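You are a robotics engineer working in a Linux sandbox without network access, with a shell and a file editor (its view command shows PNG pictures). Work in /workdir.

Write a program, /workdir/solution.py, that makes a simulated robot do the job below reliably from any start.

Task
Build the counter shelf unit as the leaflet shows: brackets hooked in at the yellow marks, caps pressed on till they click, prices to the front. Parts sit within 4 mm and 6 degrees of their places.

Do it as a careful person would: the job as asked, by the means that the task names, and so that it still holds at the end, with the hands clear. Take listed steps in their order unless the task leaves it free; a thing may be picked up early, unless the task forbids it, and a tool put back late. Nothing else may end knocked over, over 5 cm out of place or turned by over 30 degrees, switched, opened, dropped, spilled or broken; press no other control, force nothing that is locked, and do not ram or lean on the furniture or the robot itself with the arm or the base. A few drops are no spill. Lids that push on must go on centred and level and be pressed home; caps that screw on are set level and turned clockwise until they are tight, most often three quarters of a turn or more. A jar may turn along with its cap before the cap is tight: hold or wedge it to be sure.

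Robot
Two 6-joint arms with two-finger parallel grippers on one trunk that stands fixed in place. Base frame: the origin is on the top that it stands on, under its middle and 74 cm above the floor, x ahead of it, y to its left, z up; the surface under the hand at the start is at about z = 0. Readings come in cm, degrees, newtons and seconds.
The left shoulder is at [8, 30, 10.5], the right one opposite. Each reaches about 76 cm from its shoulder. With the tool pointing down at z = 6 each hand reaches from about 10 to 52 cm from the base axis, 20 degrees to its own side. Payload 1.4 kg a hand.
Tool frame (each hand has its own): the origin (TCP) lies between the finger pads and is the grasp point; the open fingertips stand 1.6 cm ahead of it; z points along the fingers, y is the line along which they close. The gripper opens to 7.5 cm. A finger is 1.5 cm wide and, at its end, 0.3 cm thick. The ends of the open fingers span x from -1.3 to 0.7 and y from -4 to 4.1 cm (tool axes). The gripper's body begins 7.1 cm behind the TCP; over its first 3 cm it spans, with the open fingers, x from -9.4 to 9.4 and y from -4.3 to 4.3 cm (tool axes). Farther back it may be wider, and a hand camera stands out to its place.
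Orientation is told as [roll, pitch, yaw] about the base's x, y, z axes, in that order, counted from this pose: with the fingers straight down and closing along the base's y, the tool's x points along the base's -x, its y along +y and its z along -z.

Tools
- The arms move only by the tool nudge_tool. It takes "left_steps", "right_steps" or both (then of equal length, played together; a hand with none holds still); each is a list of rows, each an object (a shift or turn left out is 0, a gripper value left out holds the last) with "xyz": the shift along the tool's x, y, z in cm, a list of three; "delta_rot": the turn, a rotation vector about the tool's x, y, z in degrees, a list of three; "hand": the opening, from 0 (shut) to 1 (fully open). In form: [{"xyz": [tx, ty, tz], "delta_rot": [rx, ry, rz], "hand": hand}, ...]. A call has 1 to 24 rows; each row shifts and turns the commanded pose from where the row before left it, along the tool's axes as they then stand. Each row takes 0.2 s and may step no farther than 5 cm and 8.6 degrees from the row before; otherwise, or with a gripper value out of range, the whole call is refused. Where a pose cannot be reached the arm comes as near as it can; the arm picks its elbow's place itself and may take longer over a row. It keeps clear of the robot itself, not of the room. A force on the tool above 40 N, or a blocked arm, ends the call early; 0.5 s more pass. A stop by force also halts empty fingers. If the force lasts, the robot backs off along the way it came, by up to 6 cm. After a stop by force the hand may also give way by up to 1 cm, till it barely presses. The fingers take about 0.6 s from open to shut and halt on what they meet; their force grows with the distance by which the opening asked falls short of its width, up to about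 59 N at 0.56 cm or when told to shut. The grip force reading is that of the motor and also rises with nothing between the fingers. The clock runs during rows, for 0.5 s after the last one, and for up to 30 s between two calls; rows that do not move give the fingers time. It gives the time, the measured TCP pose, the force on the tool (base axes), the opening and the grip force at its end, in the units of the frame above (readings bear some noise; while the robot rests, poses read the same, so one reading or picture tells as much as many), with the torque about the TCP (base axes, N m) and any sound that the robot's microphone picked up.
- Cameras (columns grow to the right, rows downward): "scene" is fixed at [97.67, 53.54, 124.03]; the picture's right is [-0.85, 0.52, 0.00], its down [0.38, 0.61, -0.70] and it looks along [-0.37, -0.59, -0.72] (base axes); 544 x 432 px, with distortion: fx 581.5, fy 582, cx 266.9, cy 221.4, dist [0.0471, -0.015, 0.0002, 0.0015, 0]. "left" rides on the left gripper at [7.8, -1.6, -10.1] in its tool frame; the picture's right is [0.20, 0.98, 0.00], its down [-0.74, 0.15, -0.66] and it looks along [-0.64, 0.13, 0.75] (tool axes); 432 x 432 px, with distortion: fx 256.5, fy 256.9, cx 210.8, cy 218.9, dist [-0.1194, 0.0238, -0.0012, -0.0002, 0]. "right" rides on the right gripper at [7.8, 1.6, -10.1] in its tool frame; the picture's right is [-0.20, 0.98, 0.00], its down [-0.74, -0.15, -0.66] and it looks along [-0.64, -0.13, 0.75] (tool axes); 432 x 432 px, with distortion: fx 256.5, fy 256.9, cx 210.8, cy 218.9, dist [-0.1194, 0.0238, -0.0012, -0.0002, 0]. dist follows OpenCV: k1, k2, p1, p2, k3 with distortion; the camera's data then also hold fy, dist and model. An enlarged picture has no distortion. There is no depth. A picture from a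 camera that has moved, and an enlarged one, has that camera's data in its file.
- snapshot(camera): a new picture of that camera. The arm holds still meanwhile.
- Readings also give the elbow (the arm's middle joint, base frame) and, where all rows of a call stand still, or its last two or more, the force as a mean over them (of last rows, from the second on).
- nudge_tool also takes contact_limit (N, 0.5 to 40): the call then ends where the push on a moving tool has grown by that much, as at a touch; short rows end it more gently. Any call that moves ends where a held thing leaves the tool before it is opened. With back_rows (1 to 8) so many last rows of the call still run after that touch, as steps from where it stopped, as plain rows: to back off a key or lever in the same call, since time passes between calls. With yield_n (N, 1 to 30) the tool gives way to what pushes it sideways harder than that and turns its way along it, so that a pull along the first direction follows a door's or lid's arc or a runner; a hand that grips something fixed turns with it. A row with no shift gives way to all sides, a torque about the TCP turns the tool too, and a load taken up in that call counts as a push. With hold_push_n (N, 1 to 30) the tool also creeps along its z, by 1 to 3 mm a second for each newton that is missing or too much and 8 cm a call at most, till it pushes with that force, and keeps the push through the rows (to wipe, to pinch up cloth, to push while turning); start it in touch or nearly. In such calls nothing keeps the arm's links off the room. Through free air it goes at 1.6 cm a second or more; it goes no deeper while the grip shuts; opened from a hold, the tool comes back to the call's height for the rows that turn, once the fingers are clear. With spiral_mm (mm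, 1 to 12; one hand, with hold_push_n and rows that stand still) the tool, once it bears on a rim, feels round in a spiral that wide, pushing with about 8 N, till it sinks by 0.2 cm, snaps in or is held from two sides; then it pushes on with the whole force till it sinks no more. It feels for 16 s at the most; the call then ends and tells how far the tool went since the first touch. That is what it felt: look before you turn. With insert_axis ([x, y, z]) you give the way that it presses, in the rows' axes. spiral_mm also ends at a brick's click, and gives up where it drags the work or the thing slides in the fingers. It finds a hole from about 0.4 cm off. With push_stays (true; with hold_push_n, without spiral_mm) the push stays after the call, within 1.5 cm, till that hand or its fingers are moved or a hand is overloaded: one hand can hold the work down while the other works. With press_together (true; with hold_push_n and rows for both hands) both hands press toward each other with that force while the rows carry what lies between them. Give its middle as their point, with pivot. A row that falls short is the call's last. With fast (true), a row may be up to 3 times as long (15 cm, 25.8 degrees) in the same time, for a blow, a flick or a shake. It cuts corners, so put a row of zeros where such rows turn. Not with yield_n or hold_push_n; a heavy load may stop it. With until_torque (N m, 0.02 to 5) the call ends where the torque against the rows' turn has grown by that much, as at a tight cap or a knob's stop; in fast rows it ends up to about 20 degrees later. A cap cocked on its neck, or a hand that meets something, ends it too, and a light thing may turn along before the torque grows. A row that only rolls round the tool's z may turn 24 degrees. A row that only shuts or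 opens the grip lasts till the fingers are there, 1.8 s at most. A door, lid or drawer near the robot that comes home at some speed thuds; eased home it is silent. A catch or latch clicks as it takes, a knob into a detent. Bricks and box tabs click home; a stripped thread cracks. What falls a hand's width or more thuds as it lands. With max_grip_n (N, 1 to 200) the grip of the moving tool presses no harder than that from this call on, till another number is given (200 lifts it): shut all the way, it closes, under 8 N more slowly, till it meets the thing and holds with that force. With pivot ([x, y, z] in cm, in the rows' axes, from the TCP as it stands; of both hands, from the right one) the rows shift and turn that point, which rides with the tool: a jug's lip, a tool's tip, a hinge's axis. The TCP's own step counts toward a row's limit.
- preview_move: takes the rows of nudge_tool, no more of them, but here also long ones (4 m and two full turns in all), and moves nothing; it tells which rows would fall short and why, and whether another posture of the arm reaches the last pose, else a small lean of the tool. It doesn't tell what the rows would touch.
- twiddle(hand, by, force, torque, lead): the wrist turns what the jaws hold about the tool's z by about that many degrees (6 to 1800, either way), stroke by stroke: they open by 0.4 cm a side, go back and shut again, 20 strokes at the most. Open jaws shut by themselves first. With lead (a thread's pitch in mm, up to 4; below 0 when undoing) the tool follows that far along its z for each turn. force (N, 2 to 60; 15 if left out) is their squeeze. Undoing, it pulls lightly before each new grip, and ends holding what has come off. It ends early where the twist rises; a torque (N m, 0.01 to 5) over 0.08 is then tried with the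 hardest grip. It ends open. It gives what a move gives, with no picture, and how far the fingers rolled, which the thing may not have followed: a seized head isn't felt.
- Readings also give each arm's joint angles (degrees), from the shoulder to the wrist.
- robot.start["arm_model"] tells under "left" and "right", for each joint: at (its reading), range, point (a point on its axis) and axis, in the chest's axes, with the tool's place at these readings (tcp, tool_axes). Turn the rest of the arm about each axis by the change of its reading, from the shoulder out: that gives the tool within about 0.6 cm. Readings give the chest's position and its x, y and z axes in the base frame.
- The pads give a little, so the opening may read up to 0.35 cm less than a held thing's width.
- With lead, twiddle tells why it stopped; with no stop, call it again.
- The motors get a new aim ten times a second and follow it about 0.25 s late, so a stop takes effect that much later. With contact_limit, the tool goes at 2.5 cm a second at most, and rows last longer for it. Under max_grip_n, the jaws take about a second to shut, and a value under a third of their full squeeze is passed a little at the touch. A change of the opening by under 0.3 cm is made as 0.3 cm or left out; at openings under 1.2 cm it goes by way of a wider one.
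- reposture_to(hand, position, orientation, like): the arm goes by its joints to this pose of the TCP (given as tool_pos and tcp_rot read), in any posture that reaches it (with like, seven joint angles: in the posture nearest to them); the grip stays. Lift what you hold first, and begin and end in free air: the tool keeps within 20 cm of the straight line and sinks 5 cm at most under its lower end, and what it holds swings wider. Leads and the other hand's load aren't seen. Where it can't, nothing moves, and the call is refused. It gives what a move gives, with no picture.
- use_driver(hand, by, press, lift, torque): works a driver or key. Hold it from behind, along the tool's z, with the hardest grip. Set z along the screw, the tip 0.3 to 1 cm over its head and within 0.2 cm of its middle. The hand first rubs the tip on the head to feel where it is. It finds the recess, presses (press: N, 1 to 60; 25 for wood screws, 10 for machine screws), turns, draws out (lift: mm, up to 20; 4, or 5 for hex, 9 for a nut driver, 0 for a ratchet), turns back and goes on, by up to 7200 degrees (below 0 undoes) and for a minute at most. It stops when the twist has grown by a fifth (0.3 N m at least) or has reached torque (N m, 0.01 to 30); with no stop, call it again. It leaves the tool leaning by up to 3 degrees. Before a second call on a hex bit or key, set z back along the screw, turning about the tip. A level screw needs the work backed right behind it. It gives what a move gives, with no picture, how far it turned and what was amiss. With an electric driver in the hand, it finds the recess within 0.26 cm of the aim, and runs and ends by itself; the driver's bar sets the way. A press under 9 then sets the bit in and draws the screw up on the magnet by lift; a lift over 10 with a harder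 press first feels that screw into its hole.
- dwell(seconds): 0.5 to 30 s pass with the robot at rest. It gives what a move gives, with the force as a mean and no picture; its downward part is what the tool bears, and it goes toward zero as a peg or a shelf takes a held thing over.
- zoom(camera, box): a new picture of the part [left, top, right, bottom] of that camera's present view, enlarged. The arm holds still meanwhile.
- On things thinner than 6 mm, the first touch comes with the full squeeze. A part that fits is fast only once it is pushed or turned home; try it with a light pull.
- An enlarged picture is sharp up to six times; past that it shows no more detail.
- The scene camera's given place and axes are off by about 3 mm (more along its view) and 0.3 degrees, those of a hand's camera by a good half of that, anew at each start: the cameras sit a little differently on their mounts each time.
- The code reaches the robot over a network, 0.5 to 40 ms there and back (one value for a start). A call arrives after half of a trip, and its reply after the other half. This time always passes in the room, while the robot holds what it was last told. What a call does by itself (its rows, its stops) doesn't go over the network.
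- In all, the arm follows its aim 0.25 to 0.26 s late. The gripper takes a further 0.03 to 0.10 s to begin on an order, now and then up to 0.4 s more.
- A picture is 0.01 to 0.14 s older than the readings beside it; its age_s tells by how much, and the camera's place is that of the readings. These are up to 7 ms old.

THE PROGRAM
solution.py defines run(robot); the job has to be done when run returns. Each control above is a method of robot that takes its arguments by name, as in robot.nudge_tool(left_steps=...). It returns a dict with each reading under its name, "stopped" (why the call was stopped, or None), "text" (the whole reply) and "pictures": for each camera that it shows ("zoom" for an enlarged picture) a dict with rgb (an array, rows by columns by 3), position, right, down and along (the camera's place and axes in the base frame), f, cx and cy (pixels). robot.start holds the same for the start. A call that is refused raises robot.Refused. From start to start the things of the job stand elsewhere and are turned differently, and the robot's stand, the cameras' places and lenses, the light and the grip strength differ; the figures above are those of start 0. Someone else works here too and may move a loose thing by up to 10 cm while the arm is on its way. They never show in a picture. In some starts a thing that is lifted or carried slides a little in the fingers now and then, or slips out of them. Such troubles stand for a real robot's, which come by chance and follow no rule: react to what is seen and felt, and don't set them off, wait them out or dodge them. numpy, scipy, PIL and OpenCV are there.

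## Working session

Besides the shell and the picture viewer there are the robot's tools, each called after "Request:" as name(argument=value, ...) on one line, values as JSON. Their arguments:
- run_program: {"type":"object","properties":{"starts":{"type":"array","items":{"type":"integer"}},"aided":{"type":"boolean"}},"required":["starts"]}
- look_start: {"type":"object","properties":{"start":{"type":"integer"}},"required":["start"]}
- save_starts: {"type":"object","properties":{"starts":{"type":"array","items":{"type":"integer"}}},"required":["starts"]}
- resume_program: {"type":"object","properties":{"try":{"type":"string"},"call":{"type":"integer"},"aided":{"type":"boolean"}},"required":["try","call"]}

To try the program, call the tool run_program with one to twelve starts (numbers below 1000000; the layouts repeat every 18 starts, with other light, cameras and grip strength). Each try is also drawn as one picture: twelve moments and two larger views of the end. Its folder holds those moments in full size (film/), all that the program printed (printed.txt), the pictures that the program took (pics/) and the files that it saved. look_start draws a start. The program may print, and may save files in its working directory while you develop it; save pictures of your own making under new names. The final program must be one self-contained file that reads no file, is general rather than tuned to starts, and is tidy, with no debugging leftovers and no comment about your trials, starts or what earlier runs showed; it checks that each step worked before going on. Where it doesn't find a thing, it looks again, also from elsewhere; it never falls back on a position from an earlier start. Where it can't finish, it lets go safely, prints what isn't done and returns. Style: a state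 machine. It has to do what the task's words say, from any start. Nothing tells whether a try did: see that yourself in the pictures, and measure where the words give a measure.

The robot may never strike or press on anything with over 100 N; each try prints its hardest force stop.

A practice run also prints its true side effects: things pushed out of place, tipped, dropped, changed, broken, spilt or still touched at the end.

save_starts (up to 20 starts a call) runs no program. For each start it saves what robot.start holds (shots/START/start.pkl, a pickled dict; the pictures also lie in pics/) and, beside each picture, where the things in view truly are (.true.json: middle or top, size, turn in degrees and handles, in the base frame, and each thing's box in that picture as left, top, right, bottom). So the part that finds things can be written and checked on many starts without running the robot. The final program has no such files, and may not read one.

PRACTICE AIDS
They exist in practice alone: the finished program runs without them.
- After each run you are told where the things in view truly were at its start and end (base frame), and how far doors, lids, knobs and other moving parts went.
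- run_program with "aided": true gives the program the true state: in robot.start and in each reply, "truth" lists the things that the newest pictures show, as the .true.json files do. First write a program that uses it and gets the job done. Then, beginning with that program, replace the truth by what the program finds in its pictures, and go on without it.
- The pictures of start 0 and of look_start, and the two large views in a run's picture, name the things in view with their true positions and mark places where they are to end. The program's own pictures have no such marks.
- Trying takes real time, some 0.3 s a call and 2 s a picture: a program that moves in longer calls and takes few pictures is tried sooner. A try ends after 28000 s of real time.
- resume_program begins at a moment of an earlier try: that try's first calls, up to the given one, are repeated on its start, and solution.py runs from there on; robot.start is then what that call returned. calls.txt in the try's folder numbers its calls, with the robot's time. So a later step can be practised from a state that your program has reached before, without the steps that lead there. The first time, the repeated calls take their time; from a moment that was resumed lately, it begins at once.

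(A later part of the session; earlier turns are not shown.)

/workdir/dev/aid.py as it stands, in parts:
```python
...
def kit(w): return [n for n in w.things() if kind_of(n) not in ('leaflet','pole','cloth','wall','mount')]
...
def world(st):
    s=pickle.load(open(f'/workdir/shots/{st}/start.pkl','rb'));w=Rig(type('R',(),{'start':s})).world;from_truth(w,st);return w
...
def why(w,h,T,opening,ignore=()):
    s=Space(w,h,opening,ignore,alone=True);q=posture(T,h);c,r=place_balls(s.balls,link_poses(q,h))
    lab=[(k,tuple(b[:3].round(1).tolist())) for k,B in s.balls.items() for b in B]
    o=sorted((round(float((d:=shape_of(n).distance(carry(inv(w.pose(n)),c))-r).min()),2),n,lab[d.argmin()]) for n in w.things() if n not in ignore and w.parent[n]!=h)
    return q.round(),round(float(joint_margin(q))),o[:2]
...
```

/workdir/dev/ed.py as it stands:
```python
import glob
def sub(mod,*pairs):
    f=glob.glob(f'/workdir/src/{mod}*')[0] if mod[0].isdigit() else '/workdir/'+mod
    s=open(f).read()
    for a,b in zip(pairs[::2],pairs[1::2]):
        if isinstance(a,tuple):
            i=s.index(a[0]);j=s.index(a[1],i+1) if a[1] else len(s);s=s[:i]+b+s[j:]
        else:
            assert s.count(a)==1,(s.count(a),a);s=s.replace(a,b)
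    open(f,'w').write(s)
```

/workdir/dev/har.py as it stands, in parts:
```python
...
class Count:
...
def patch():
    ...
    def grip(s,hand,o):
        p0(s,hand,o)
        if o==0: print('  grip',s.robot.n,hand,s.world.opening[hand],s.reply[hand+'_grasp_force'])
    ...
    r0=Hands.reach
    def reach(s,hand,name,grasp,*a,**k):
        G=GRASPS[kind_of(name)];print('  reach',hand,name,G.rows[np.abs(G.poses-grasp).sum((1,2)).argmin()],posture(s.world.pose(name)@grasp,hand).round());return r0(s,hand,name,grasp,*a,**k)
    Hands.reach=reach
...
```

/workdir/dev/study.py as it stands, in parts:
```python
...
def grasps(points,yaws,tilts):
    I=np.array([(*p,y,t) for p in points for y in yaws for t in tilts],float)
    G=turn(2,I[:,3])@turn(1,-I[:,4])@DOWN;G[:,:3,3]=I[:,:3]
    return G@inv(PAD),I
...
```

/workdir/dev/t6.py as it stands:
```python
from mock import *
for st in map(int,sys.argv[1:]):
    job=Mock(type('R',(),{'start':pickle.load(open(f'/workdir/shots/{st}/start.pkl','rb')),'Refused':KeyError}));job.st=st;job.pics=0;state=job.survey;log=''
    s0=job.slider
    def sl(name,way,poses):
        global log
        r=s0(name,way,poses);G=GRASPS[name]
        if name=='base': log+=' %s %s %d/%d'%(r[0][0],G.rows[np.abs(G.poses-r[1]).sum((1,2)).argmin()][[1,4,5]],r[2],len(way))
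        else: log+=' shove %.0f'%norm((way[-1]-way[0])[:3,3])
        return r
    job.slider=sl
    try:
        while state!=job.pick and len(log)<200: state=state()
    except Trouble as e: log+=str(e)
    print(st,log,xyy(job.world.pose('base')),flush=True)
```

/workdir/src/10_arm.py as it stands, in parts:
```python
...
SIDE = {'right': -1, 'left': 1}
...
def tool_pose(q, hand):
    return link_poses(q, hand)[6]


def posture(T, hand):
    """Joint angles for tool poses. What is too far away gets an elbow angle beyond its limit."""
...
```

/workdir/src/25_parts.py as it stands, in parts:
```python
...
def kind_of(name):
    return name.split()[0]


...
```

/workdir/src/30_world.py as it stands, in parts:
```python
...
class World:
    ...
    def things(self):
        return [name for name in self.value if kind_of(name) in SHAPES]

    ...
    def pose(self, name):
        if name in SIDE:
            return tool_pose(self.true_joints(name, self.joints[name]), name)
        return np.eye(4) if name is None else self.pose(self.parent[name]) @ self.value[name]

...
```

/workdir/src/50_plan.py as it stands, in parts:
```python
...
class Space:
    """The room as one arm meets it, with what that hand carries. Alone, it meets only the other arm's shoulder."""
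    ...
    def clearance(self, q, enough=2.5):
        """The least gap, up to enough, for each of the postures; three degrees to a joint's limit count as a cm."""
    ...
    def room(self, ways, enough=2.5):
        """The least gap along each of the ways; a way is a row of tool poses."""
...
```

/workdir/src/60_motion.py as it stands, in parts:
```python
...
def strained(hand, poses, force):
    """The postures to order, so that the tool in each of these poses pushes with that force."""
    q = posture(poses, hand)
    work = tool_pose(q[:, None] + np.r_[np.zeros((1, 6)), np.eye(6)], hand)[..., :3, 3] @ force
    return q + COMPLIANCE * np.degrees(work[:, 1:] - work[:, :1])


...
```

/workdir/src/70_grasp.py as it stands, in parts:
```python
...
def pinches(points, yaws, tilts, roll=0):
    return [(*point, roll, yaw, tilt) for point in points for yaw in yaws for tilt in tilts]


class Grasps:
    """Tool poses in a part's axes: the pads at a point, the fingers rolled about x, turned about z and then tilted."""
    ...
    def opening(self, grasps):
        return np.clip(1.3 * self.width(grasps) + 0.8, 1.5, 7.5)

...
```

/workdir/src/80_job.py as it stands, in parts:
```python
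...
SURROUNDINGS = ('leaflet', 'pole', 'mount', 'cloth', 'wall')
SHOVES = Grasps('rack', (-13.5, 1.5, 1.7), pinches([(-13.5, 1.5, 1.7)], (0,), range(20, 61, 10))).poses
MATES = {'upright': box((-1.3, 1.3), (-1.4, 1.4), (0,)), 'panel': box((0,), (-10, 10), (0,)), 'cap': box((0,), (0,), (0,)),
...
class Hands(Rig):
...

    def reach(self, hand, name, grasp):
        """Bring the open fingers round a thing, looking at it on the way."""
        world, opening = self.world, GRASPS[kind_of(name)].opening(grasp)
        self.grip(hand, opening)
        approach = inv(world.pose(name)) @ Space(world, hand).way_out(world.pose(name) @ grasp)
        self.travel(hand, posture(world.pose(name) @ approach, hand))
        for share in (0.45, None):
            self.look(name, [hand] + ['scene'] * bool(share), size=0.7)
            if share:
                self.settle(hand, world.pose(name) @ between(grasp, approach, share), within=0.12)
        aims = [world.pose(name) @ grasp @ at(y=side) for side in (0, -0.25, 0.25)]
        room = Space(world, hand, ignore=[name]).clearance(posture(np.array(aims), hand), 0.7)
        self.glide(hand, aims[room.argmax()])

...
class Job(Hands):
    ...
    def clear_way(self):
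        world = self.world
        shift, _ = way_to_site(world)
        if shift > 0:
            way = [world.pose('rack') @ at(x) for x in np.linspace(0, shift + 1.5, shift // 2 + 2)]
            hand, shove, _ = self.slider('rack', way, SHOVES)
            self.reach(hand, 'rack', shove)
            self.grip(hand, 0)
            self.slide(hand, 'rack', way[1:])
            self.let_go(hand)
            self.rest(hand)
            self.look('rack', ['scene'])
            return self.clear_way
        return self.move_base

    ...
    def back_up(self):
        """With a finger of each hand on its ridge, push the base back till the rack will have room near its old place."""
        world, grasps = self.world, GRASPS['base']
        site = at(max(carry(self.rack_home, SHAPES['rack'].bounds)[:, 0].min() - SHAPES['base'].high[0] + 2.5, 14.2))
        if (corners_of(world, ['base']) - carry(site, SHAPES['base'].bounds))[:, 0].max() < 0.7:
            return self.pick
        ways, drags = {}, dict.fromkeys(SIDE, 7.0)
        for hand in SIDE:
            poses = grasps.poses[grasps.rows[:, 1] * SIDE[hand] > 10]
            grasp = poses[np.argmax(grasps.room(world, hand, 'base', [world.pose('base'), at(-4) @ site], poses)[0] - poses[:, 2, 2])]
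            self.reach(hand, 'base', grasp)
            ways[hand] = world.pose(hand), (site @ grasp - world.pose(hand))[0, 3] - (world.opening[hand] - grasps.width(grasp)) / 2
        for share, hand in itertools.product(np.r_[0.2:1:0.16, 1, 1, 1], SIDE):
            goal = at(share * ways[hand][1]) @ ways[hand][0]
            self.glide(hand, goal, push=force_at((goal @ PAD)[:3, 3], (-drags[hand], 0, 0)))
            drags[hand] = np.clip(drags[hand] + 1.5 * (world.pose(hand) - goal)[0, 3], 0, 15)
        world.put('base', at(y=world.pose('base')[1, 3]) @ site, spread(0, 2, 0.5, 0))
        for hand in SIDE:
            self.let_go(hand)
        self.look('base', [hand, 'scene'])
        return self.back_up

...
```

```bash
cd /workdir && grep -n "def slider" -A 22 src/80_job.py; grep -n "def arm_balls" -A6 src/10_arm.py | head -3; cd dev; python - <<'E'
from aid import *
w=world(12);way=[w.pose('rack')@at(x) for x in (0,2,4)]
for hand in SIDE:
    print(Space(w,hand,5,['rack'],alone=True).room((np.array(way)[:,None]@SHOVES)[:,:,None]),GRASPS['rack'].room(w,hand,'rack',way[:1],SHOVES)[0])
    for P in SHOVES: print(why(w,hand,way[1]@P,5,['rack']))
E
```

```text
155:    def slider(self, name, way, poses):
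156-        """The hand and grasp that take a thing farthest along a way, and how many of its poses they reach."""
157-        world, options = self.world, []
158-        forces = DRAG[name] * unit(np.diff([T[:3, 3] for T in way], axis=0)) + RELIEF[name]
159-        for hand in SIDE:
160-            body = Space(world, hand, 5, self.kit() + ['leaflet'], alone=True, floor=-10)
161-            room = Space(world, hand, 5, [name], alone=True).room((np.array(way)[:, None] @ poses)[:, :, None])
162-            room[0] = GRASPS[name].room(world, hand, name, way[:1], poses)[0]
163-            orders = np.array([strained(hand, T @ poses, force) for T, force in zip(way, [forces[0], *forces])])
164-            strain = np.abs(orders - posture(np.array(way)[:, None] @ poses, hand)).max(-1)
165-            fine = np.minimum.accumulate((room > 0.4) & (strain < MOST_STRAIN) & [body.clearance(q) > 0.2 for q in orders])
166-            merit = fine.sum(0) + ((0.4 * room - 0.1 * strain) * fine).sum(0) / fine.sum(0).clip(1)
167-            options.append((merit.max(), hand, poses[merit.argmax()], fine.sum(0)[merit.argmax()]))
168-        _, hand, grasp, count = max(options)
169-        if count < 2:
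170-            raise Trouble(f'no hand can slide the {name}')
171-        self.rest(OTHER[hand])
172-        return hand, grasp, count
173-
174-    def move_base(self):
175-        world = self.world
176-        if norm(corners_of(world, ['base']) - carry(SITE, SHAPES['base'].bounds)).max() < 2:
177-            return self.back_up
84:def arm_balls(hand, opening):
85-    """Balls (centre, radius) that fill each link, and the gripper at this opening; the fingers' come last."""
86-    side = -SIDE[hand]
[[-0.38  0.2  -0.28 -0.35 -1.14]
 [-2.83 -0.4  -0.17 -0.34 -1.14]
 [-3.82 -1.42 -0.49 -0.36 -1.14]] [-1.02 -0.75 -0.28 -0.35 -1.14]
(array([ 60.,  -4., 130.,  43.,  17.,  59.]), 45, [(-2.83, 'upright 2', (3, (-7.2, 0.0, 7.4))), (-0.69, 'panel 1', (6, (-3.7, -3.6, -3.6)))])
(array([ 67.,  -7., 135.,  39.,  27.,  64.]), 40, [(-0.6, 'mount right', (1, (0.0, 0.0, 0.0))), (-0.4, 'panel 1', (6, (-3.7, -3.6, -3.6)))])
(array([ 74.,  -8., 139.,  36.,  38.,  70.]), 36, [(-0.6, 'mount right', (1, (0.0, 0.0, 0.0))), (-0.17, 'pole', (6, (8.4, 1.7, -10.9)))])
(array([ 81.,  -7., 142.,  34.,  49.,  76.]), 33, [(-0.6, 'mount right', (1, (0.0, 0.0, 0.0))), (-0.34, 'pole', (6, (8.4, 1.7, -10.9)))])
(array([ 87.,  -3., 143.,  34.,  60.,  84.]), 28, [(-0.6, 'mount right', (1, (0.0, 0.0, 0.0))), (-0.34, 'pole', (6, (8.4, 1.7, -10.9)))])
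[[ 0.13  0.2   1.45  1.38 -1.14]
 [-0.69 -0.4  -0.14 -0.09 -1.14]
 [-0.69 -0.61 -0.49 -0.36 -1.14]] [-1.02 -0.75  1.08  1.38 -1.14]
(array([-72.,  30.,  89.,  55., -19., -71.]), 33, [(-0.69, 'panel 1', (6, (-3.7, -3.6, -3.6))), (-0.6, 'mount left', (1, (0.0, 0.0, 0.0)))])
(array([-77.,  28.,  93.,  52., -29., -75.]), 36, [(-0.6, 'mount left', (1, (0.0, 0.0, 0.0))), (-0.4, 'panel 1', (6, (-3.7, -3.6, -3.6)))])
(array([-81.,  27.,  96.,  49., -39., -78.]), 39, [(-0.6, 'mount left', (1, (0.0, 0.0, 0.0))), (-0.14, 'rail 2', (6, (-0.8, 2.8, 0.5)))])
(array([-85.,  28.,  98.,  47., -50., -82.]), 36, [(-0.6, 'mount left', (1, (0.0, 0.0, 0.0))), (-0.09, 'rail 2', (6, (-0.8, 2.8, 0.5)))])
(array([-88.,  31., 100.,  47., -60., -87.]), 28, [(-0.6, 'mount left', (1, (0.0, 0.0, 0.0))), (-0.06, 'rail 2', (6, (-0.8, 2.8, 0.5)))])
```

```bash
cd /workdir && python - <<'E'
import sys;sys.path.insert(0,'dev')
from ed import sub
sub('80',"Space(world, hand, 5, [name], alone=True)","Space(world, hand, 5, moving, alone=True)","        forces = DRAG[name]","        moving = [thing for thing in world.things() if name in (thing, world.parent[thing])]\n        forces = DRAG[name]")
E
cd dev; (timeout 200 python t6.py 3 5 & timeout 200 python t6.py 12 6 ; wait); cd ..; ./sol "resume=('028_start12',75)"
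```

```text
3  shove 12 r [-11.5 270.   40. ] 5/20no hand can slide the base (20.0 -33.4 -0.0)
12  shove 12 r [ 11.5  90.  -10. ] 16/18 l [  4. 270.  50.] 4/4 (14.2 0.0 0.0)
5  shove 12 r [-11.5 270.   40. ] 6/20 l [ 11.5 270.   60. ] 13/15 l [  0. 270.  40.] 4/4 (14.2 0.0 0.0)
6  shove 12 r [-11.5 270.   40. ] 3/18 r [11.5 90.   0. ] 16/16 (14.2 -0.0 0.0)
```

Request:
resume_program(try="028_start12", call=75, aided=true)

```text
start 12: the program ran to its end; ended at 179 s after 40 calls; force stops 0; side effects: none; picture: runs/033_start12/film.png
truly, at the start (base frame, cm): shelf unit base middle [22.8, -36.5, 2.6], turned 90.0 degrees; slotted upright middle [33.5, -1.8, 13.9], turned 90.0 degrees; slotted upright middle [23.5, -1.8, 13.9], turned 90.0 degrees; back panel middle [31.5, -18.9, 3.9], turned 180.0 degrees; back panel middle [31.5, -15.6, 3.9], turned 180.0 degrees; back panel middle [31.5, -12.3, 3.9], turned 180.0 degrees; shelf bracket middle [40.9, -48.2, 3.5], turned 90.0 degrees; shelf bracket middle [40.9, -44.0, 3.5], turned 90.0 degrees; small shelf middle [31.5, -71.7, 2.3], turned 180.0 degrees; price rail middle [31.5, -9.0, 1.7], turned -180.0 degrees; shelf bracket middle [40.9, -39.8, 3.5], turned 90.0 degrees; shelf bracket middle [40.9, -35.6, 3.5], turned 90.0 degrees; small shelf middle [31.5, -59.3, 2.3], turned -180.0 degrees; price rail middle [31.5, -5.8, 1.7], turned -180.0 degrees; post cap middle [42.9, -30.0, 1.3], turned 90.0 degrees; post cap middle [38.9, -25.5, 1.3], turned 90.0 degrees
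truly, at the end (base frame, cm): shelf unit base middle [20.0, -0.6, 2.6], turned 86.0 degrees; slotted upright middle [44.8, -1.2, 13.9], turned 94.0 degrees; slotted upright middle [34.9, -2.0, 13.9], turned 94.0 degrees; back panel middle [44.1, -18.5, 3.9], turned -176.0 degrees; back panel middle [43.8, -15.2, 3.9], turned -176.0 degrees; back panel middle [43.6, -11.9, 3.9], turned -176.0 degrees; shelf bracket middle [40.9, -48.2, 3.5], turned 90.0 degrees; shelf bracket middle [40.9, -44.0, 3.5], turned 90.0 degrees; small shelf middle [31.5, -71.7, 2.3], turned 180.0 degrees; price rail middle [43.4, -8.6, 1.7], turned -176.0 degrees; shelf bracket middle [40.9, -39.8, 3.5], turned 90.0 degrees; shelf bracket middle [40.9, -35.6, 3.5], turned 90.0 degrees; small shelf middle [31.5, -59.3, 2.3], turned -180.0 degrees; price rail middle [43.1, -5.4, 1.7], turned -176.0 degrees; post cap middle [42.9, -30.0, 1.3], turned 90.0 degrees; post cap middle [38.9, -25.5, 1.3], turned 90.0 degrees
```

```bash
cd /workdir && ./lg | grep -v 'settle' | tail -n +3 | head -120
```

```text
== 75 move_base ['upright 1'] t123
  reach left base [ -6.24   4.     3.7    0.   270.    50.  ] [-76.   0. 136.  -5.   9.   8.]
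  see 82 base 0.96 moved -0.32 -0.45 0.03 0.02 0.00 -0.03
  see 86 base 0.96 moved -0.04 -0.10 0.06 -0.06 -0.02 0.01
   gl 87 reach l err -0.08 0.11 -0.03 | -0.00 0.02 -0.18 F [ 0. -0.  0.] 
  grip 88 left 4.49 53.7
   gl 89 slide l err 0.11 0.12 -0.03 | 0.00 -0.28 0.56 F [ -4. -10.  -1.] [ 1.  12.9 10.5]
   gl 90 slide l err -0.13 -0.13 0.02 | -0.75 -0.24 -0.86 F [ -1. -11.  -1.] [-1.  12.6 11. ]
   gl 91 slide l err -0.16 -0.12 0.00 | -0.73 -0.38 -0.63 F [ -4. -10.  -1.] [ 1.  12.9 11. ]
   gl 92 slide l err -0.16 -0.15 0.00 | -0.78 -0.38 -1.07 F [ -3. -12.  -0.] [ 1.1 13.3 11. ]
   gl 93 slide l err -0.13 0.12 -0.03 | -0.36 -0.45 -1.14 F [ -5. -10.   0.] [ 1.3 13.7 11. ]
   gl 94 slide l err -0.14 0.01 -0.09 | -0.69 -0.70 -1.36 F [ -3. -10.  -2.] [ 4.2 13.3 11. ]
   gl 95 let_go l err -0.12 -0.28 0.15 | -0.83 -0.15 -0.66 F [2. 0. 3.] 
   gl 97 let_go l err -0.09 0.31 -0.40 | -0.04 -0.01 -0.29 F [ 1. -1.  0.] 
  see 99 base 0.97 moved -0.04 -0.34 -1.86 -0.20 -0.57 0.04
== 99 move_base ['upright 1'] t160
== 99 back_up ['upright 1'] t160
  reach right base [ -6.24 -11.5    3.7    0.    90.    20.  ] [ 69. -25. 142.  44.  -6. -17.]
  see 103 base 0.98 moved 0.32 0.25 -0.06 0.06 0.02 0.02
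  see 105 base 0.97 moved 0.14 0.21 0.03 -0.01 -0.05 0.01
   gl 106 reach r err 0.03 0.07 0.18 | 0.18 -0.07 -0.32 F [-1. -0. -0.] 
  reach left base [ -6.24  11.5    3.7    0.   270.    20.  ] [-65. -21. 139.  45.   9.  27.]
  see 110 base 0.94 moved -0.29 -0.20 -0.02 -0.01 0.04 -0.04
  see 112 left camera 0.86 0.87 0.86 moved 0.15 0.08 0.12 -0.02 0.03 -0.00
  see 112 base 0.94 moved 0.00 -0.04 0.28 0.03 -0.01 -0.01
   gl 113 reach l err -0.01 -0.01 0.03 | -0.11 -0.01 -0.21 F [0. 0. 1.] 
  ! 114 None ["right hand out of reach, approached as far as the arm can: row 1 (row 1: the arm would meet the robot's body; short by 1.7 cm and 3.0 degrees)"]
FAILED [('back_up', 202), ('glide', 31), ('glide', 130), ('drive', 121), ('play', 96), ('send', 85)] Trouble('the right arm stopped: out of reach')
```

```bash
cd /workdir/dev; python - <<'E'
from aid import *
w=world(12);w.value['rack']=w.pose('rack')@at(12);w.value['base']=at(20);G=GRASPS['base'];h='right'
S=Space(w,h,6.6,kit(w),alone=True)
r=np.min([S.clearance(strained(h,at(x)@G.poses,np.array([-f,0,0]))) for x,f in((20,0),(20,11),(13.2,11),(13.2,0))],0)
for k in np.argsort(G.rows[:,1]):
    if r[k]>0.3 and G.rows[k,1]<0: print(G.rows[k,[1,4,5]],r[k].round(1),end='; ')
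E
```

```text
(no output)
```

```bash
cd /workdir/dev; python - <<'E'
from aid import *
w=world(12);w.value['rack']=w.pose('rack')@at(12);w.value['base']=at(20);G=GRASPS['base'];h='right'
for y in (-11.5,-8):
  for t in (-30,-10,10):
    k=np.abs(G.rows[:,[1,4,5]]-(y,90,t)).sum(1).argmin()
    o=tool_pose(strained(h,at(13.2)@G.poses[[k]],np.array([-10,0,0]))[0],h);print(y,t,o[:3,3],why(w,h,o,6.6,kit(w)+['mount right']),Space(w,h,6.6,kit(w)+['pole'],alone=True).clearance(posture(o,h)))
E
```

```text
-11.5 -30 [  4.05 -11.18   4.69] (array([ 89.,  14., 115.,  72.,  -7.,   0.]), 16, [(-4.4, 'pole', (6, (-8.4, 4.8, -6.3))), (13.33, 'mount left', (3, (-7.2, 0.0, 7.4)))]) [2.5]
-11.5 -10 [  4.06 -11.38   4.74] (array([ 89.,   4., 122.,  65.,  -8.,   0.]), 23, [(-3.27, 'pole', (6, (-8.4, 4.8, -6.3))), (13.38, 'wall', (2, (-6.5, 0.0, 1.5)))]) [2.5]
-11.5 10 [  4.07 -11.81   4.73] (array([ 89., -17., 136.,  51.,  -8.,  -1.]), 37, [(-0.14, 'pole', (6, (-8.4, 4.8, -6.3))), (13.9, 'wall', (2, (-6.5, 0.0, 1.5)))]) [0.85]
-8 -30 [ 3.87 -7.67  4.69] (array([ 90.,  21., 105.,  74.,  -7.,   0.]), 14, [(-4.54, 'pole', (6, (-6.4, 4.8, -6.1))), (10.62, 'mount left', (3, (-7.2, 0.0, 7.4)))]) [2.5]
-8 -10 [ 3.88 -7.88  4.74] (array([ 90.,  11., 113.,  66.,  -8.,   0.]), 22, [(-3.27, 'pole', (6, (-8.4, 4.8, -6.3))), (13.72, 'wall', (2, (-6.5, 0.0, 1.5)))]) [2.5]
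-8 10 [ 3.9  -8.3   4.73] (array([ 89.,  -9., 130.,  49.,  -8.,  -0.]), 39, [(-2.12, 'pole', (6, (-8.4, 4.8, -6.3))), (13.24, 'wall', (2, (-6.5, 0.0, 1.5)))]) [2.5]
```

```bash
cd /workdir && python - <<'E'
import sys;sys.path.insert(0,'dev')
from ed import sub
sub('80',("SHOVES = ","MATES ="),'''SLACK = 0.6  # between the shut fingers and what they are about to shove
RACK_SHOVES = Grasps('rack', 0, pinches([(-13.5, 1.5, 1.7)], (0,), range(20, 61, 10))).poses
BASE_SHOVES = Grasps('base', 0, pinches([(9.2 + SLACK, 0, 1.7)], (90, 270), range(-30, 31, 10))).poses
''',"way, SHOVES)","way, RACK_SHOVES)","            self.reach(hand, 'rack', shove)\n            self.grip(hand, 0)\n","            self.reach(hand, 'rack', shove, 0)\n",
('    def reach(self',"        approach ="),'''    def reach(self, hand, name, grasp, opening=None):
        """Bring the fingers to a thing, looking at it on the way."""
        world = self.world
        self.grip(hand, GRASPS[kind_of(name)].opening(grasp) if opening is None else opening)
''',
('        """With a finger of each','        site = at'),'''        """Shove the base back with both hands, till the rack will have room near its old place."""
        world = self.world
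''',
("            poses = grasps.poses[grasps.rows","        for share, hand in"),'''            poses = at(y=11.5 * SIDE[hand]) @ BASE_SHOVES
            room = Space(world, hand, 0, ['base'], alone=True).room(np.array([world.pose('base'), at(-4) @ site]) @ poses[:, None])
            shove = poses[np.argmax(room - SIDE[hand] * poses[:, 1, 2])]
            self.reach(hand, 'base', shove, 0)
            ways[hand] = world.pose(hand), (site @ shove - world.pose(hand))[0, 3] - SLACK
''')
sub('dev/har.py',"hand,name,grasp,*a,**k):\n        G=","hand,name,grasp,*a,**k):\n        G=")
E
./sol "resume=('033_start12',99)"
```

```text
(no output)
```

Request:
resume_program(try="033_start12", call=99, aided=true)

```text
start 12: the program ran to its end; ended at 1601 s after 1285 calls; force stops 0; side effects: su long tipped; su post0 is still touched; su post1 is still touched; picture: runs/034_start12/film.png
truly, at the start (base frame, cm): shelf unit base middle [22.8, -36.5, 2.6], turned 90.0 degrees; slotted upright middle [33.5, -1.8, 13.9], turned 90.0 degrees; slotted upright middle [23.5, -1.8, 13.9], turned 90.0 degrees; back panel middle [31.5, -18.9, 3.9], turned 180.0 degrees; back panel middle [31.5, -15.6, 3.9], turned 180.0 degrees; back panel middle [31.5, -12.3, 3.9], turned 180.0 degrees; shelf bracket middle [40.9, -48.2, 3.5], turned 90.0 degrees; shelf bracket middle [40.9, -44.0, 3.5], turned 90.0 degrees; small shelf middle [31.5, -71.7, 2.3], turned 180.0 degrees; price rail middle [31.5, -9.0, 1.7], turned -180.0 degrees; shelf bracket middle [40.9, -39.8, 3.5], turned 90.0 degrees; shelf bracket middle [40.9, -35.6, 3.5], turned 90.0 degrees; small shelf middle [31.5, -59.3, 2.3], turned -180.0 degrees; price rail middle [31.5, -5.8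, 1.7], turned -180.0 degrees; post cap middle [42.9, -30.0, 1.3], turned 90.0 degrees; post cap middle [38.9, -25.5, 1.3], turned 90.0 degrees
truly, at the end (base frame, cm): shelf unit base middle [15.2, -0.5, 2.6], turned 88.0 degrees; slotted upright middle [8.5, -11.8, 18.5], turned 88.0 degrees; slotted upright middle [18.6, -6.7, 11.8], turned 92.0 degrees; back panel middle [32.2, -23.3, 11.9], turned -178.0 degrees; back panel middle [32.1, -20.0, 11.9], turned -178.0 degrees; back panel middle [32.1, -16.7, 11.9], turned -178.0 degrees; shelf bracket middle [40.9, -48.2, 3.5], turned 90.0 degrees; shelf bracket middle [40.9, -44.0, 3.5], turned 90.0 degrees; small shelf middle [31.5, -71.7, 2.3], turned 180.0 degrees; price rail middle [33.7, -13.3, 10.6], turned -178.0 degrees; shelf bracket middle [40.9, -39.8, 3.5], turned 90.0 degrees; shelf bracket middle [40.9, -35.6, 3.5], turned 90.0 degrees; small shelf middle [31.5, -59.3, 2.3], turned -180.0 degrees; price rail middle [33.6, -10.1, 10.6], turned -179.0 degrees; post cap middle [42.9, -30.0, 1.3], turned 90.0 degrees; post cap middle [38.9, -25.5, 1.3], turned 90.0 degrees
```

```bash
cd /workdir && ./lg | grep -v 'settle' | tail -n +3 | head -150
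```

```text
== 99 back_up ['upright 1'] t160
  reach right base [ -6.24 -11.5    3.7    0.    90.    30.  ] [ 29.  -3. 132.  34. -25. -54.]
  grip 100 right 0.0 42.2
  see 103 base 0.95 moved 0.10 0.15 -0.03 -0.01 0.00 -0.00
  see 105 base 0.97 moved 0.17 -0.01 -0.11 -0.01 -0.14 -0.01
   gl 106 reach r err -0.05 0.08 0.18 | 0.09 -0.06 -0.03 F [ 0. -0.  1.] 
  reach left base [ -6.24  11.5    3.7    0.   270.    10.  ] [-42.  12. 113.  49.   8.  51.]
  grip 107 left 0.0 41.5
  see 110 left camera 0.00 0.00 0.00 FAILED
  see 110 base 0.89 moved -0.38 -0.16 0.44 -0.03 0.10 -0.05
  see 113 base 0.95 moved -0.01 -0.15 0.14 0.03 -0.03 0.00
   gl 114 reach l err 0.10 -0.12 -0.00 | -0.22 -0.22 0.01 F [ 0. -1.  1.] 
   gl 115 back_up r err -0.23 -0.31 -0.24 | -0.58 0.40 0.28 F [ 7. -2. -1.] [-7.  0.  0.]
   gl 116 back_up l err -0.09 0.08 -0.33 | 0.11 0.38 -0.43 F [ 7.  2. -1.] [-7.  0.  0.]
   gl 117 back_up r err 0.55 -0.33 -0.21 | -1.07 -1.13 -0.00 F [ 8. -3. -1.] [-6.7  0.   0. ]
   gl 118 back_up l err 0.74 0.05 -0.21 | 0.38 -1.70 -0.49 F [ 9. -0. -1.] [-6.9  0.   0. ]
   gl 119 back_up r err 0.76 -0.40 -0.05 | -0.82 -2.01 -0.15 F [ 7. -1. -0.] [-7.5  0.   0. ]
   gl 120 back_up l err 1.06 -0.09 -0.04 | -0.27 -2.64 -0.46 F [9. 2. 2.] [-8.  0.  0.]
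   gl 121 back_up r err 0.84 -0.34 0.18 | -0.56 -2.21 0.02 F [ 9. -3.  1.] [-8.6  0.   0. ]
   gl 122 back_up l err 1.11 -0.16 0.11 | -0.33 -2.46 -0.32 F [11.  1.  0.] [-9.6  0.   0. ]
   gl 123 back_up r err 0.93 -0.21 0.35 | -0.38 -2.33 -0.16 F [10. -4.  3.] [-9.9  0.   0. ]
   gl 124 back_up l err 0.50 0.01 0.24 | 0.07 -1.73 -0.41 F [11.  1.  2.] [-11.2   0.    0. ]
   gl 125 back_up r err 0.97 0.08 0.49 | 0.40 -2.54 -0.00 F [11. -3.  6.] [-11.3   0.    0. ]
   gl 126 back_up l err 0.89 -0.07 0.32 | -0.44 -2.31 -0.12 F [12.  3.  4.] [-12.   0.   0.]
   gl 127 back_up r err 0.72 0.14 0.57 | 0.63 -1.97 -0.14 F [11. -2.  6.] [-12.7   0.    0. ]
   gl 128 back_up l err 0.80 -0.10 0.34 | -0.32 -2.42 -0.12 F [12.  2.  3.] [-13.3   0.    0. ]
   gl 129 back_up r err 0.62 0.14 0.56 | 0.74 -1.80 -0.13 F [10. -2.  7.] [-13.8   0.    0. ]
   gl 130 back_up l err 0.72 -0.17 0.35 | -0.30 -2.32 -0.14 F [14.  2.  3.] [-14.5   0.    0. ]
   gl 131 let_go r err 0.39 0.18 0.34 | 0.39 -0.92 -0.20 F [-0. -1. -1.] 
   gl 133 let_go r err 0.01 0.14 0.08 | 0.15 -0.13 -0.02 F [ 1. -0. -0.] 
   gl 134 let_go l err 0.58 0.33 0.07 | 0.80 -1.31 0.23 F [2. 1. 1.] 
   gl 136 let_go l err 0.06 0.16 -0.30 | 0.21 -0.18 0.01 F [-0.  1. -1.] 
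  see 138 base 0.94 moved -0.23 -0.09 -0.66 1.81 0.05 0.00
== 138 back_up ['upright 1'] t210
  reach right base [ -6.24 -11.5    3.7    0.    90.    30.  ] [ 33.  -8. 136.  34. -24. -52.]
  grip 139 right 0.0 41.4
  see 142 base 0.94 moved 0.28 0.13 -0.15 -0.00 -0.01 -0.01
  see 145 base 0.97 moved 0.01 -0.10 -0.18 -0.01 -0.01 -0.00
   gl 146 reach r err 0.17 -0.12 0.09 | -0.02 0.20 -0.17 F [0. 0. 0.] 
  reach left base [ -6.24  11.5    3.7    0.   270.    10.  ] [-46.   6. 121.  47.   7.  44.]
  grip 147 left 0.0 41.5
  see 150 base 0.90 moved -0.21 0.01 0.32 0.01 0.01 0.00
  see 153 base 0.93 moved 0.10 0.23 0.05 -0.03 0.05 -0.02
   gl 154 reach l err -0.01 0.03 -0.09 | 0.02 0.03 0.05 F [-1.  1.  0.] 
   gl 155 back_up r err -0.75 -0.39 -0.30 | -0.87 2.04 0.26 F [ 6. -1. -0.] [-7.  0.  0.]
   gl 156 back_up l err -0.79 0.10 -0.16 | 0.19 1.93 0.19 F [5. 0. 0.] [-7.  0.  0.]
   gl 157 back_up r err -0.35 -0.39 -0.28 | -0.96 1.00 0.22 F [ 4. -1. -1.] [-5.9  0.   0. ]
   gl 158 back_up l err -0.36 0.10 -0.13 | 0.40 0.95 -0.09 F [6. 1. 2.] [-5.8  0.   0. ]
   gl 159 back_up r err 0.03 -0.39 -0.27 | -0.64 0.23 0.26 F [ 5. -2. -1.] [-5.4  0.   0. ]
   gl 160 back_up l err 0.04 0.12 -0.13 | 0.42 0.26 -0.00 F [5. 1. 0.] [-5.3  0.   0. ]
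   gl 161 back_up r err 0.36 -0.40 -0.26 | -0.98 -1.07 0.05 F [ 6. -3. -2.] [-5.4  0.   0. ]
   gl 162 back_up l err 0.41 0.06 -0.11 | 0.64 -0.14 -0.17 F [6. 1. 1.] [-5.3  0.   0. ]
   gl 163 back_up r err 0.57 -0.43 -0.18 | -0.96 -1.33 0.09 F [ 7. -3. -1.] [-5.9  0.   0. ]
   gl 164 back_up l err 0.73 -0.02 -0.09 | -0.35 -1.00 -0.11 F [8. 1. 2.] [-5.9  0.   0. ]
   gl 165 back_up r err 0.91 -0.45 -0.21 | -1.22 -2.11 0.22 F [ 8. -2. -2.] [-6.8  0.   0. ]
   gl 166 back_up l err 0.97 -0.11 -0.06 | 0.20 -2.00 -0.31 F [9. 2. 1.] [-7.  0.  0.]
   gl 167 back_up r err 0.64 -0.44 -0.09 | -1.11 -1.61 0.13 F [ 8. -3.  0.] [-8.1  0.   0. ]
   gl 168 back_up l err 0.78 -0.16 -0.02 | -0.07 -1.70 -0.14 F [8. 1. 0.] [-8.5  0.   0. ]
   gl 169 back_up r err 0.49 -0.47 -0.06 | -1.20 -1.36 -0.02 F [ 8. -2.  0.] [-9.1  0.   0. ]
   gl 170 back_up l err 0.66 -0.21 0.01 | -0.15 -1.51 -0.07 F [8. 0. 0.] [-9.7  0.   0. ]
   gl 171 let_go r err 0.34 0.16 0.08 | 0.42 -0.75 -0.16 F [-1. -0. -0.] 
   gl 173 let_go r err 0.14 0.02 -0.00 | 0.17 -0.31 0.03 F [-0.  1.  0.] 
   gl 174 let_go l err 0.43 0.14 0.01 | 0.26 -0.97 0.02 F [ 0.  1. -0.] 
   gl 176 let_go l err 0.19 -0.09 -0.26 | 0.19 -0.06 -0.08 F [-0.  0. -0.] 
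  see 178 left camera 0.83 0.83 0.84 moved -0.20 0.51 -0.30 -0.02 -0.04 0.04
  see 178 base 0.93 moved -0.21 -0.15 -1.02 1.37 -0.04 0.01
== 178 back_up ['upright 1'] t255
  reach right base [ -6.24 -11.5    3.7    0.    90.    30.  ] [ 34. -10. 137.  34. -24. -51.]
  grip 179 right 0.0 42.1
  see 182 base 0.94 moved 0.21 0.20 -0.16 -0.01 -0.00 -0.02
  see 185 base 0.97 moved 0.07 -0.06 -0.15 0.00 -0.03 0.01
   gl 186 reach r err 0.07 0.08 0.00 | -0.02 0.06 -0.04 F [0. 0. 1.] 
  reach left base [ -6.24  11.5    3.7    0.   270.    10.  ] [-47.   5. 121.  47.   7.  44.]
  grip 187 left 0.0 41.3
  see 190 base 0.91 moved -0.25 -0.16 0.22 -0.00 0.00 -0.02
  see 196 base 0.92 moved 0.10 0.25 0.26 -0.02 0.06 -0.01
   gl 197 reach l err -0.14 0.03 -0.10 | 0.01 0.01 -0.18 F [-0.  1. -1.] 
   gl 198 back_up r err -0.77 -0.33 -0.30 | -0.88 2.09 0.21 F [ 4. -1.  1.] [-7.  0.  0.]
   gl 199 back_up l err -0.74 0.16 -0.11 | 0.17 1.74 -0.08 F [ 6. -1.  0.] [-7.  0.  0.]
   gl 200 back_up r err -0.44 -0.29 -0.27 | -0.87 1.57 0.09 F [ 5. -1.  0.] [-5.8  0.   0. ]
   gl 201 back_up l err -0.40 0.16 -0.11 | 0.16 0.86 -0.37 F [5. 1. 1.] [-5.9  0.   0. ]
   gl 202 back_up r err -0.15 -0.27 -0.24 | -0.87 0.97 0.12 F [ 5. -1.  1.] [-5.2  0.   0. ]
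   gl 203 back_up l err -0.08 0.18 -0.11 | 0.38 0.07 -0.28 F [ 5.  1. -2.] [-5.3  0.   0. ]
   gl 204 back_up r err 0.13 -0.26 -0.23 | -0.74 0.02 0.03 F [ 5. -1. -1.] [-5.  0.  0.]
   gl 205 back_up l err 0.23 0.16 -0.10 | 0.38 -0.42 -0.41 F [ 6. -0. -1.] [-5.2  0.   0. ]
   gl 206 back_up r err 0.38 -0.31 -0.25 | -0.83 -0.41 0.07 F [ 5. -0. -2.] [-5.2  0.   0. ]
   gl 207 back_up l err 0.52 0.12 -0.11 | 0.19 -0.81 -0.35 F [ 7.  2. -0.] [-5.5  0.   0. ]
   gl 208 back_up r err 0.61 -0.34 -0.24 | -0.82 -1.18 0.30 F [ 5.  0. -4.] [-5.7  0.   0. ]
   gl 209 back_up l err 0.80 0.07 -0.08 | 0.21 -1.30 -0.29 F [8. 1. 1.] [-6.3  0.   0. ]
   gl 210 back_up r err 0.58 -0.34 -0.28 | -1.09 -1.10 -0.06 F [ 7.  0. -2.] [-6.6  0.   0. ]
   gl 211 back_up l err 0.74 0.04 -0.09 | 0.01 -1.50 -0.36 F [ 7.  2. -1.] [-7.5  0.   0. ]
   gl 212 back_up r err 0.46 -0.36 -0.22 | -0.98 -1.02 -0.11 F [ 7. -3.  1.] [-7.5  0.   0. ]
   gl 213 back_up l err 0.63 0.01 -0.03 | -0.07 -1.30 -0.29 F [8. 1. 1.] [-8.6  0.   0. ]
   gl 214 let_go r err 0.39 0.03 0.07 | 0.31 -0.76 -0.36 F [-0. -0. -0.] 
   gl 216 let_go r err 0.21 0.05 -0.17 | -0.05 0.12 -0.03 F [1. 0. 1.] 
   gl 217 let_go l err 0.37 0.14 0.00 | 0.27 -0.88 0.20 F [ 1. -1.  0.] 
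   gl 219 let_go l err -0.06 0.03 -0.09 | 0.29 -0.06 -0.22 F [-1.  0. -0.] 
  see 221 base 0.89 moved -0.09 -0.26 -1.09 1.22 -0.03 -0.02
== 221 back_up ['upright 1'] t303
  reach right base [ -6.24 -11.5    3.7    0.    90.    30.  ] [ 34. -10. 138.  34. -24. -51.]
  grip 222 right 0.0 41.4
  see 225 base 0.95 moved 0.12 0.30 -0.01 0.00 0.01 -0.00
  see 229 base 0.97 moved 0.01 -0.06 -0.18 0.00 -0.03 0.01
   gl 230 reach r err -0.06 -0.13 -0.01 | -0.04 -0.04 0.10 F [ 0. -0.  0.] 
  reach left base [ -6.24  11.5    3.7    0.   270.    10.  ] [-47.   5. 121.  46.   7.  44.]
  grip 231 left 0.0 40.8
  see 234 base 0.89 moved -0.17 -0.14 0.23 -0.00 0.02 0.00
  see 237 base 0.94 moved 0.06 0.31 0.16 -0.01 0.06 -0.01
   gl 238 reach l err 0.09 0.06 -0.04 | -0.22 0.03 -0.07 F [-0. -0. -0.] 
   gl 239 back_up r err -0.70 -0.24 -0.16 | -0.27 2.00 0.17 F [ 4.  1. -0.] [-7.  0.  0.]
   gl 240 back_up l err -0.96 0.36 -0.16 | 0.55 2.62 -0.13 F [4. 1. 0.] [-7.  0.  0.]
   gl 241 back_up r err -0.42 -0.19 -0.14 | -0.27 1.06 0.28 F [ 4. -2.  1.] [-5.9  0.   0. ]
   gl 242 back_up l err -0.59 0.37 -0.15 | 0.58 1.53 0.02 F [5. 0. 1.] [-5.6  0.   0. ]
   gl 243 back_up r err -0.18 -0.19 -0.12 | -0.34 0.21 0.14 F [ 4. -1.  0.] [-5.3  0.   0. ]
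   gl 244 back_up l err -0.22 0.35 -0.16 | 0.79 1.04 -0.12 F [5. 0. 2.] [-4.7  0.   0. ]
   gl 245 back_up r err 0.06 -0.20 -0.12 | -0.34 0.21 0.14 F [ 4. -1.  0.] [-5.  0.  0.]
   gl 246 back_up l err 0.09 0.35 -0.15 | 0.61 0.35 0.08 F [ 4.  0. -0.] [-4.3  0.   0. ]
   gl 247 back_up r err 0.26 -0.20 -0.12 | -0.13 -0.48 0.22 F [ 6. -2.  1.] [-5.1  0.   0. ]
   gl 248 back_up l err 0.42 0.33 -0.14 | 0.83 -0.34 0.06 F [4. 0. 0.] [-4.5  0.   0. ]
   gl 249 back_up r err 0.46 -0.22 -0.13 | -0.58 -1.34 0.18 F [ 6. -2.  0.] [-5.5  0.   0. ]
   gl 250 back_up l err 0.73 0.31 -0.14 | 0.63 -0.63 0.01 F [ 6.  2. -0.] [-5.1  0.   0. ]
   gl 251 back_up r err 0.44 -0.23 -0.14 | -0.67 -1.34 0.18 F [ 6. -1.  0.] [-6.2  0.   0. ]
   gl 252 back_up l err 0.68 0.27 -0.13 | 0.33 -0.72 -0.07 F [ 6. -0. -1.] [-6.2  0.   0. ]
   gl 253 back_up r err 0.37 -0.27 -0.10 | -0.67 -1.17 0.08 F [6. 0. 1.] [-6.9  0.   0. ]
   gl 254 back_up l err 0.62 0.21 -0.11 | 0.23 -0.72 -0.16 F [ 9.  1. -0.] [-7.2  0.   0. ]
   gl 255 let_go r err 0.27 0.10 0.06 | 0.41 -0.67 -0.11 F [-1.  0. -1.] 
   gl 257 let_go r err 0.06 0.02 0.08 | 0.27 -0.39 0.16 F [-2.  0.  0.] 
   gl 258 let_go l err 0.37 0.17 -0.01 | 0.27 -0.68 0.18 F [ 0.  1. -0.] 
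   gl 260 let_go l err 0.12 0.06 -0.18 | 0.28 0.14 0.01 F [-0.  1. -1.] 
  see 262 left camera 0.84 0.84 0.83 moved -0.27 0.35 -0.41 -0.05 -0.04 -0.01
  see 262 base 0.91 moved -0.27 -0.06 -0.98 1.16 -0.06 -0.00
== 262 back_up ['upright 1'] t349
  reach right base [ -6.24 -11.5    3.7    0.    90.    30.  ] [ 34. -10. 138.  34. -24. -51.]
  grip 263 right 0.0 42.5
  see 266 base 0.94 moved 0.26 0.14 -0.15 -0.00 0.00 -0.00
  see 268 base 0.98 moved 0.02 -0.12 -0.20 0.03 -0.02 0.00
   gl 269 reach r err -0.08 -0.01 0.04 | 0.04 0.25 0.21 F [-1. -0. -0.] 
  reach left base [ -6.24  11.5    3.7    0.   270.    10.  ] [-47.   5. 121.  46.   7.  44.]
  grip 270 left 0.0 41.1
  see 273 base 0.89 moved -0.25 0.05 0.30 -0.02 0.01 -0.01
  see 277 base 0.91 moved 0.11 0.09 0.16 -0.02 0.04 -0.01
   gl 278 reach l err -0.04 0.19 0.29 | -0.06 -0.11 -0.31 F [-1.  0.  1.] 
   gl 279 back_up r err -0.73 -0.34 -0.23 | -0.77 2.20 0.05 F [ 6. -2.  2.] [-7.  0.  0.]
   gl 280 back_up l err -0.92 0.16 -0.15 | 0.09 2.03 -0.12 F [ 5. -0. -2.] [-7.  0.  0.]
   gl 281 back_up r err -0.47 -0.31 -0.22 | -0.47 1.08 -0.03 F [ 5. -2.  4.] [-5.9  0.   0. ]
   gl 282 back_up l err -0.60 0.16 -0.12 | 0.29 1.44 -0.25 F [ 5. -0. -0.] [-5.6  0.   0. ]
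   gl 283 back_up r err -0.25 -0.30 -0.21 | -0.76 0.48 0.19 F [ 5. -0. -1.] [-5.2  0.   0. ]
   gl 284 back_up l err -0.28 0.14 -0.07 | 0.21 0.36 -0.20 F [4. 1. 1.] [-4.7  0.   0. ]
   gl 285 back_up r err 0.04 -0.29 -0.20 | -0.74 0.05 -0.19 F [ 4. -2.  2.] [-4.8  0.   0. ]
   gl 286 back_up l err 0.02 0.12 -0.07 | 0.41 -0.13 -0.35 F [5. 0. 1.] [-4.3  0.   0. ]
```

```bash
cd /workdir && ./lg | grep -n '==' | grep -v back_up; ./lg | awk '/== .* pick/{f=1} f' | grep -v settle | cut -c1-130 | head -70
```

```text
1142:== 1349 pick ['upright 1'] t1554
1155:== 1364 bring ['upright 1'] t1578
1157:== 1366 offer ['upright 1'] t1578
1176:== 1383 seat ['upright 1'] t1598
== 1349 pick ['upright 1'] t1554
  reach left upright 1 [  0.   0.  14.   0. 270.  70.] [-23.  18. 100.  10.  56.  33.]
  see 1354 upright 1 0.92 moved 0.04 0.04 0.74 -0.10 -0.06 -0.19
  see 1361 upright 1 0.95 moved -0.01 -0.05 0.02 -0.03 0.03 -0.00
   gl 1362 reach l err -0.07 0.22 0.28 | 0.04 -0.23 -0.13 F [ 0. -0.  0.] 
  grip 1363 left 2.59 53.9
   gl 1364 pick l err -0.14 0.15 -1.42 | 1.17 1.12 0.33 F [ 0. -1. -3.] 
== 1364 bring ['upright 1'] t1578
  see 1366 upright 1 0.88 moved -0.15 0.17 0.06 0.05 -0.37 -0.44
== 1366 offer ['upright 1'] t1578
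  see 1370 scene camera 0.65 FAILED
  see 1370 left camera 0.57 0.55 0.57 FAILED
  see 1370 upright 1 0.81 0.80 moved 0.78 0.12 0.02 -0.16 0.35 -0.39
  see 1378 scene camera 0.71 moved -0.00 0.00 -0.00 -0.00 -0.00 -0.00
  see 1378 left camera 0.71 0.72 0.73 FAILED
  see 1378 upright 1 0.81 0.82 moved 0.37 -0.08 -0.52 -0.06 0.11 -0.18
  see 1383 scene camera 0.72 moved -0.00 -0.00 0.00 0.00 -0.00 -0.00
  see 1383 left camera 0.72 0.71 0.71 FAILED
  see 1383 upright 1 0.83 0.81 moved -0.23 0.05 -0.06 -0.08 -0.05 -0.03
== 1383 seat ['upright 1'] t1598
   gl 1384 seat l err -0.05 -0.47 1.25 | -2.79 -0.06 0.07 F [-0. -0. -0.] 
FAILED [('seat', 286)] Trouble('the upright 1 does not go in')
```

```bash
cd /workdir && python -c "
from PIL import Image
Image.open('runs/034_start12/film.png').crop((0,600,1280,1000)).save('tmp/a.png')"
```

```text
(no output)
```

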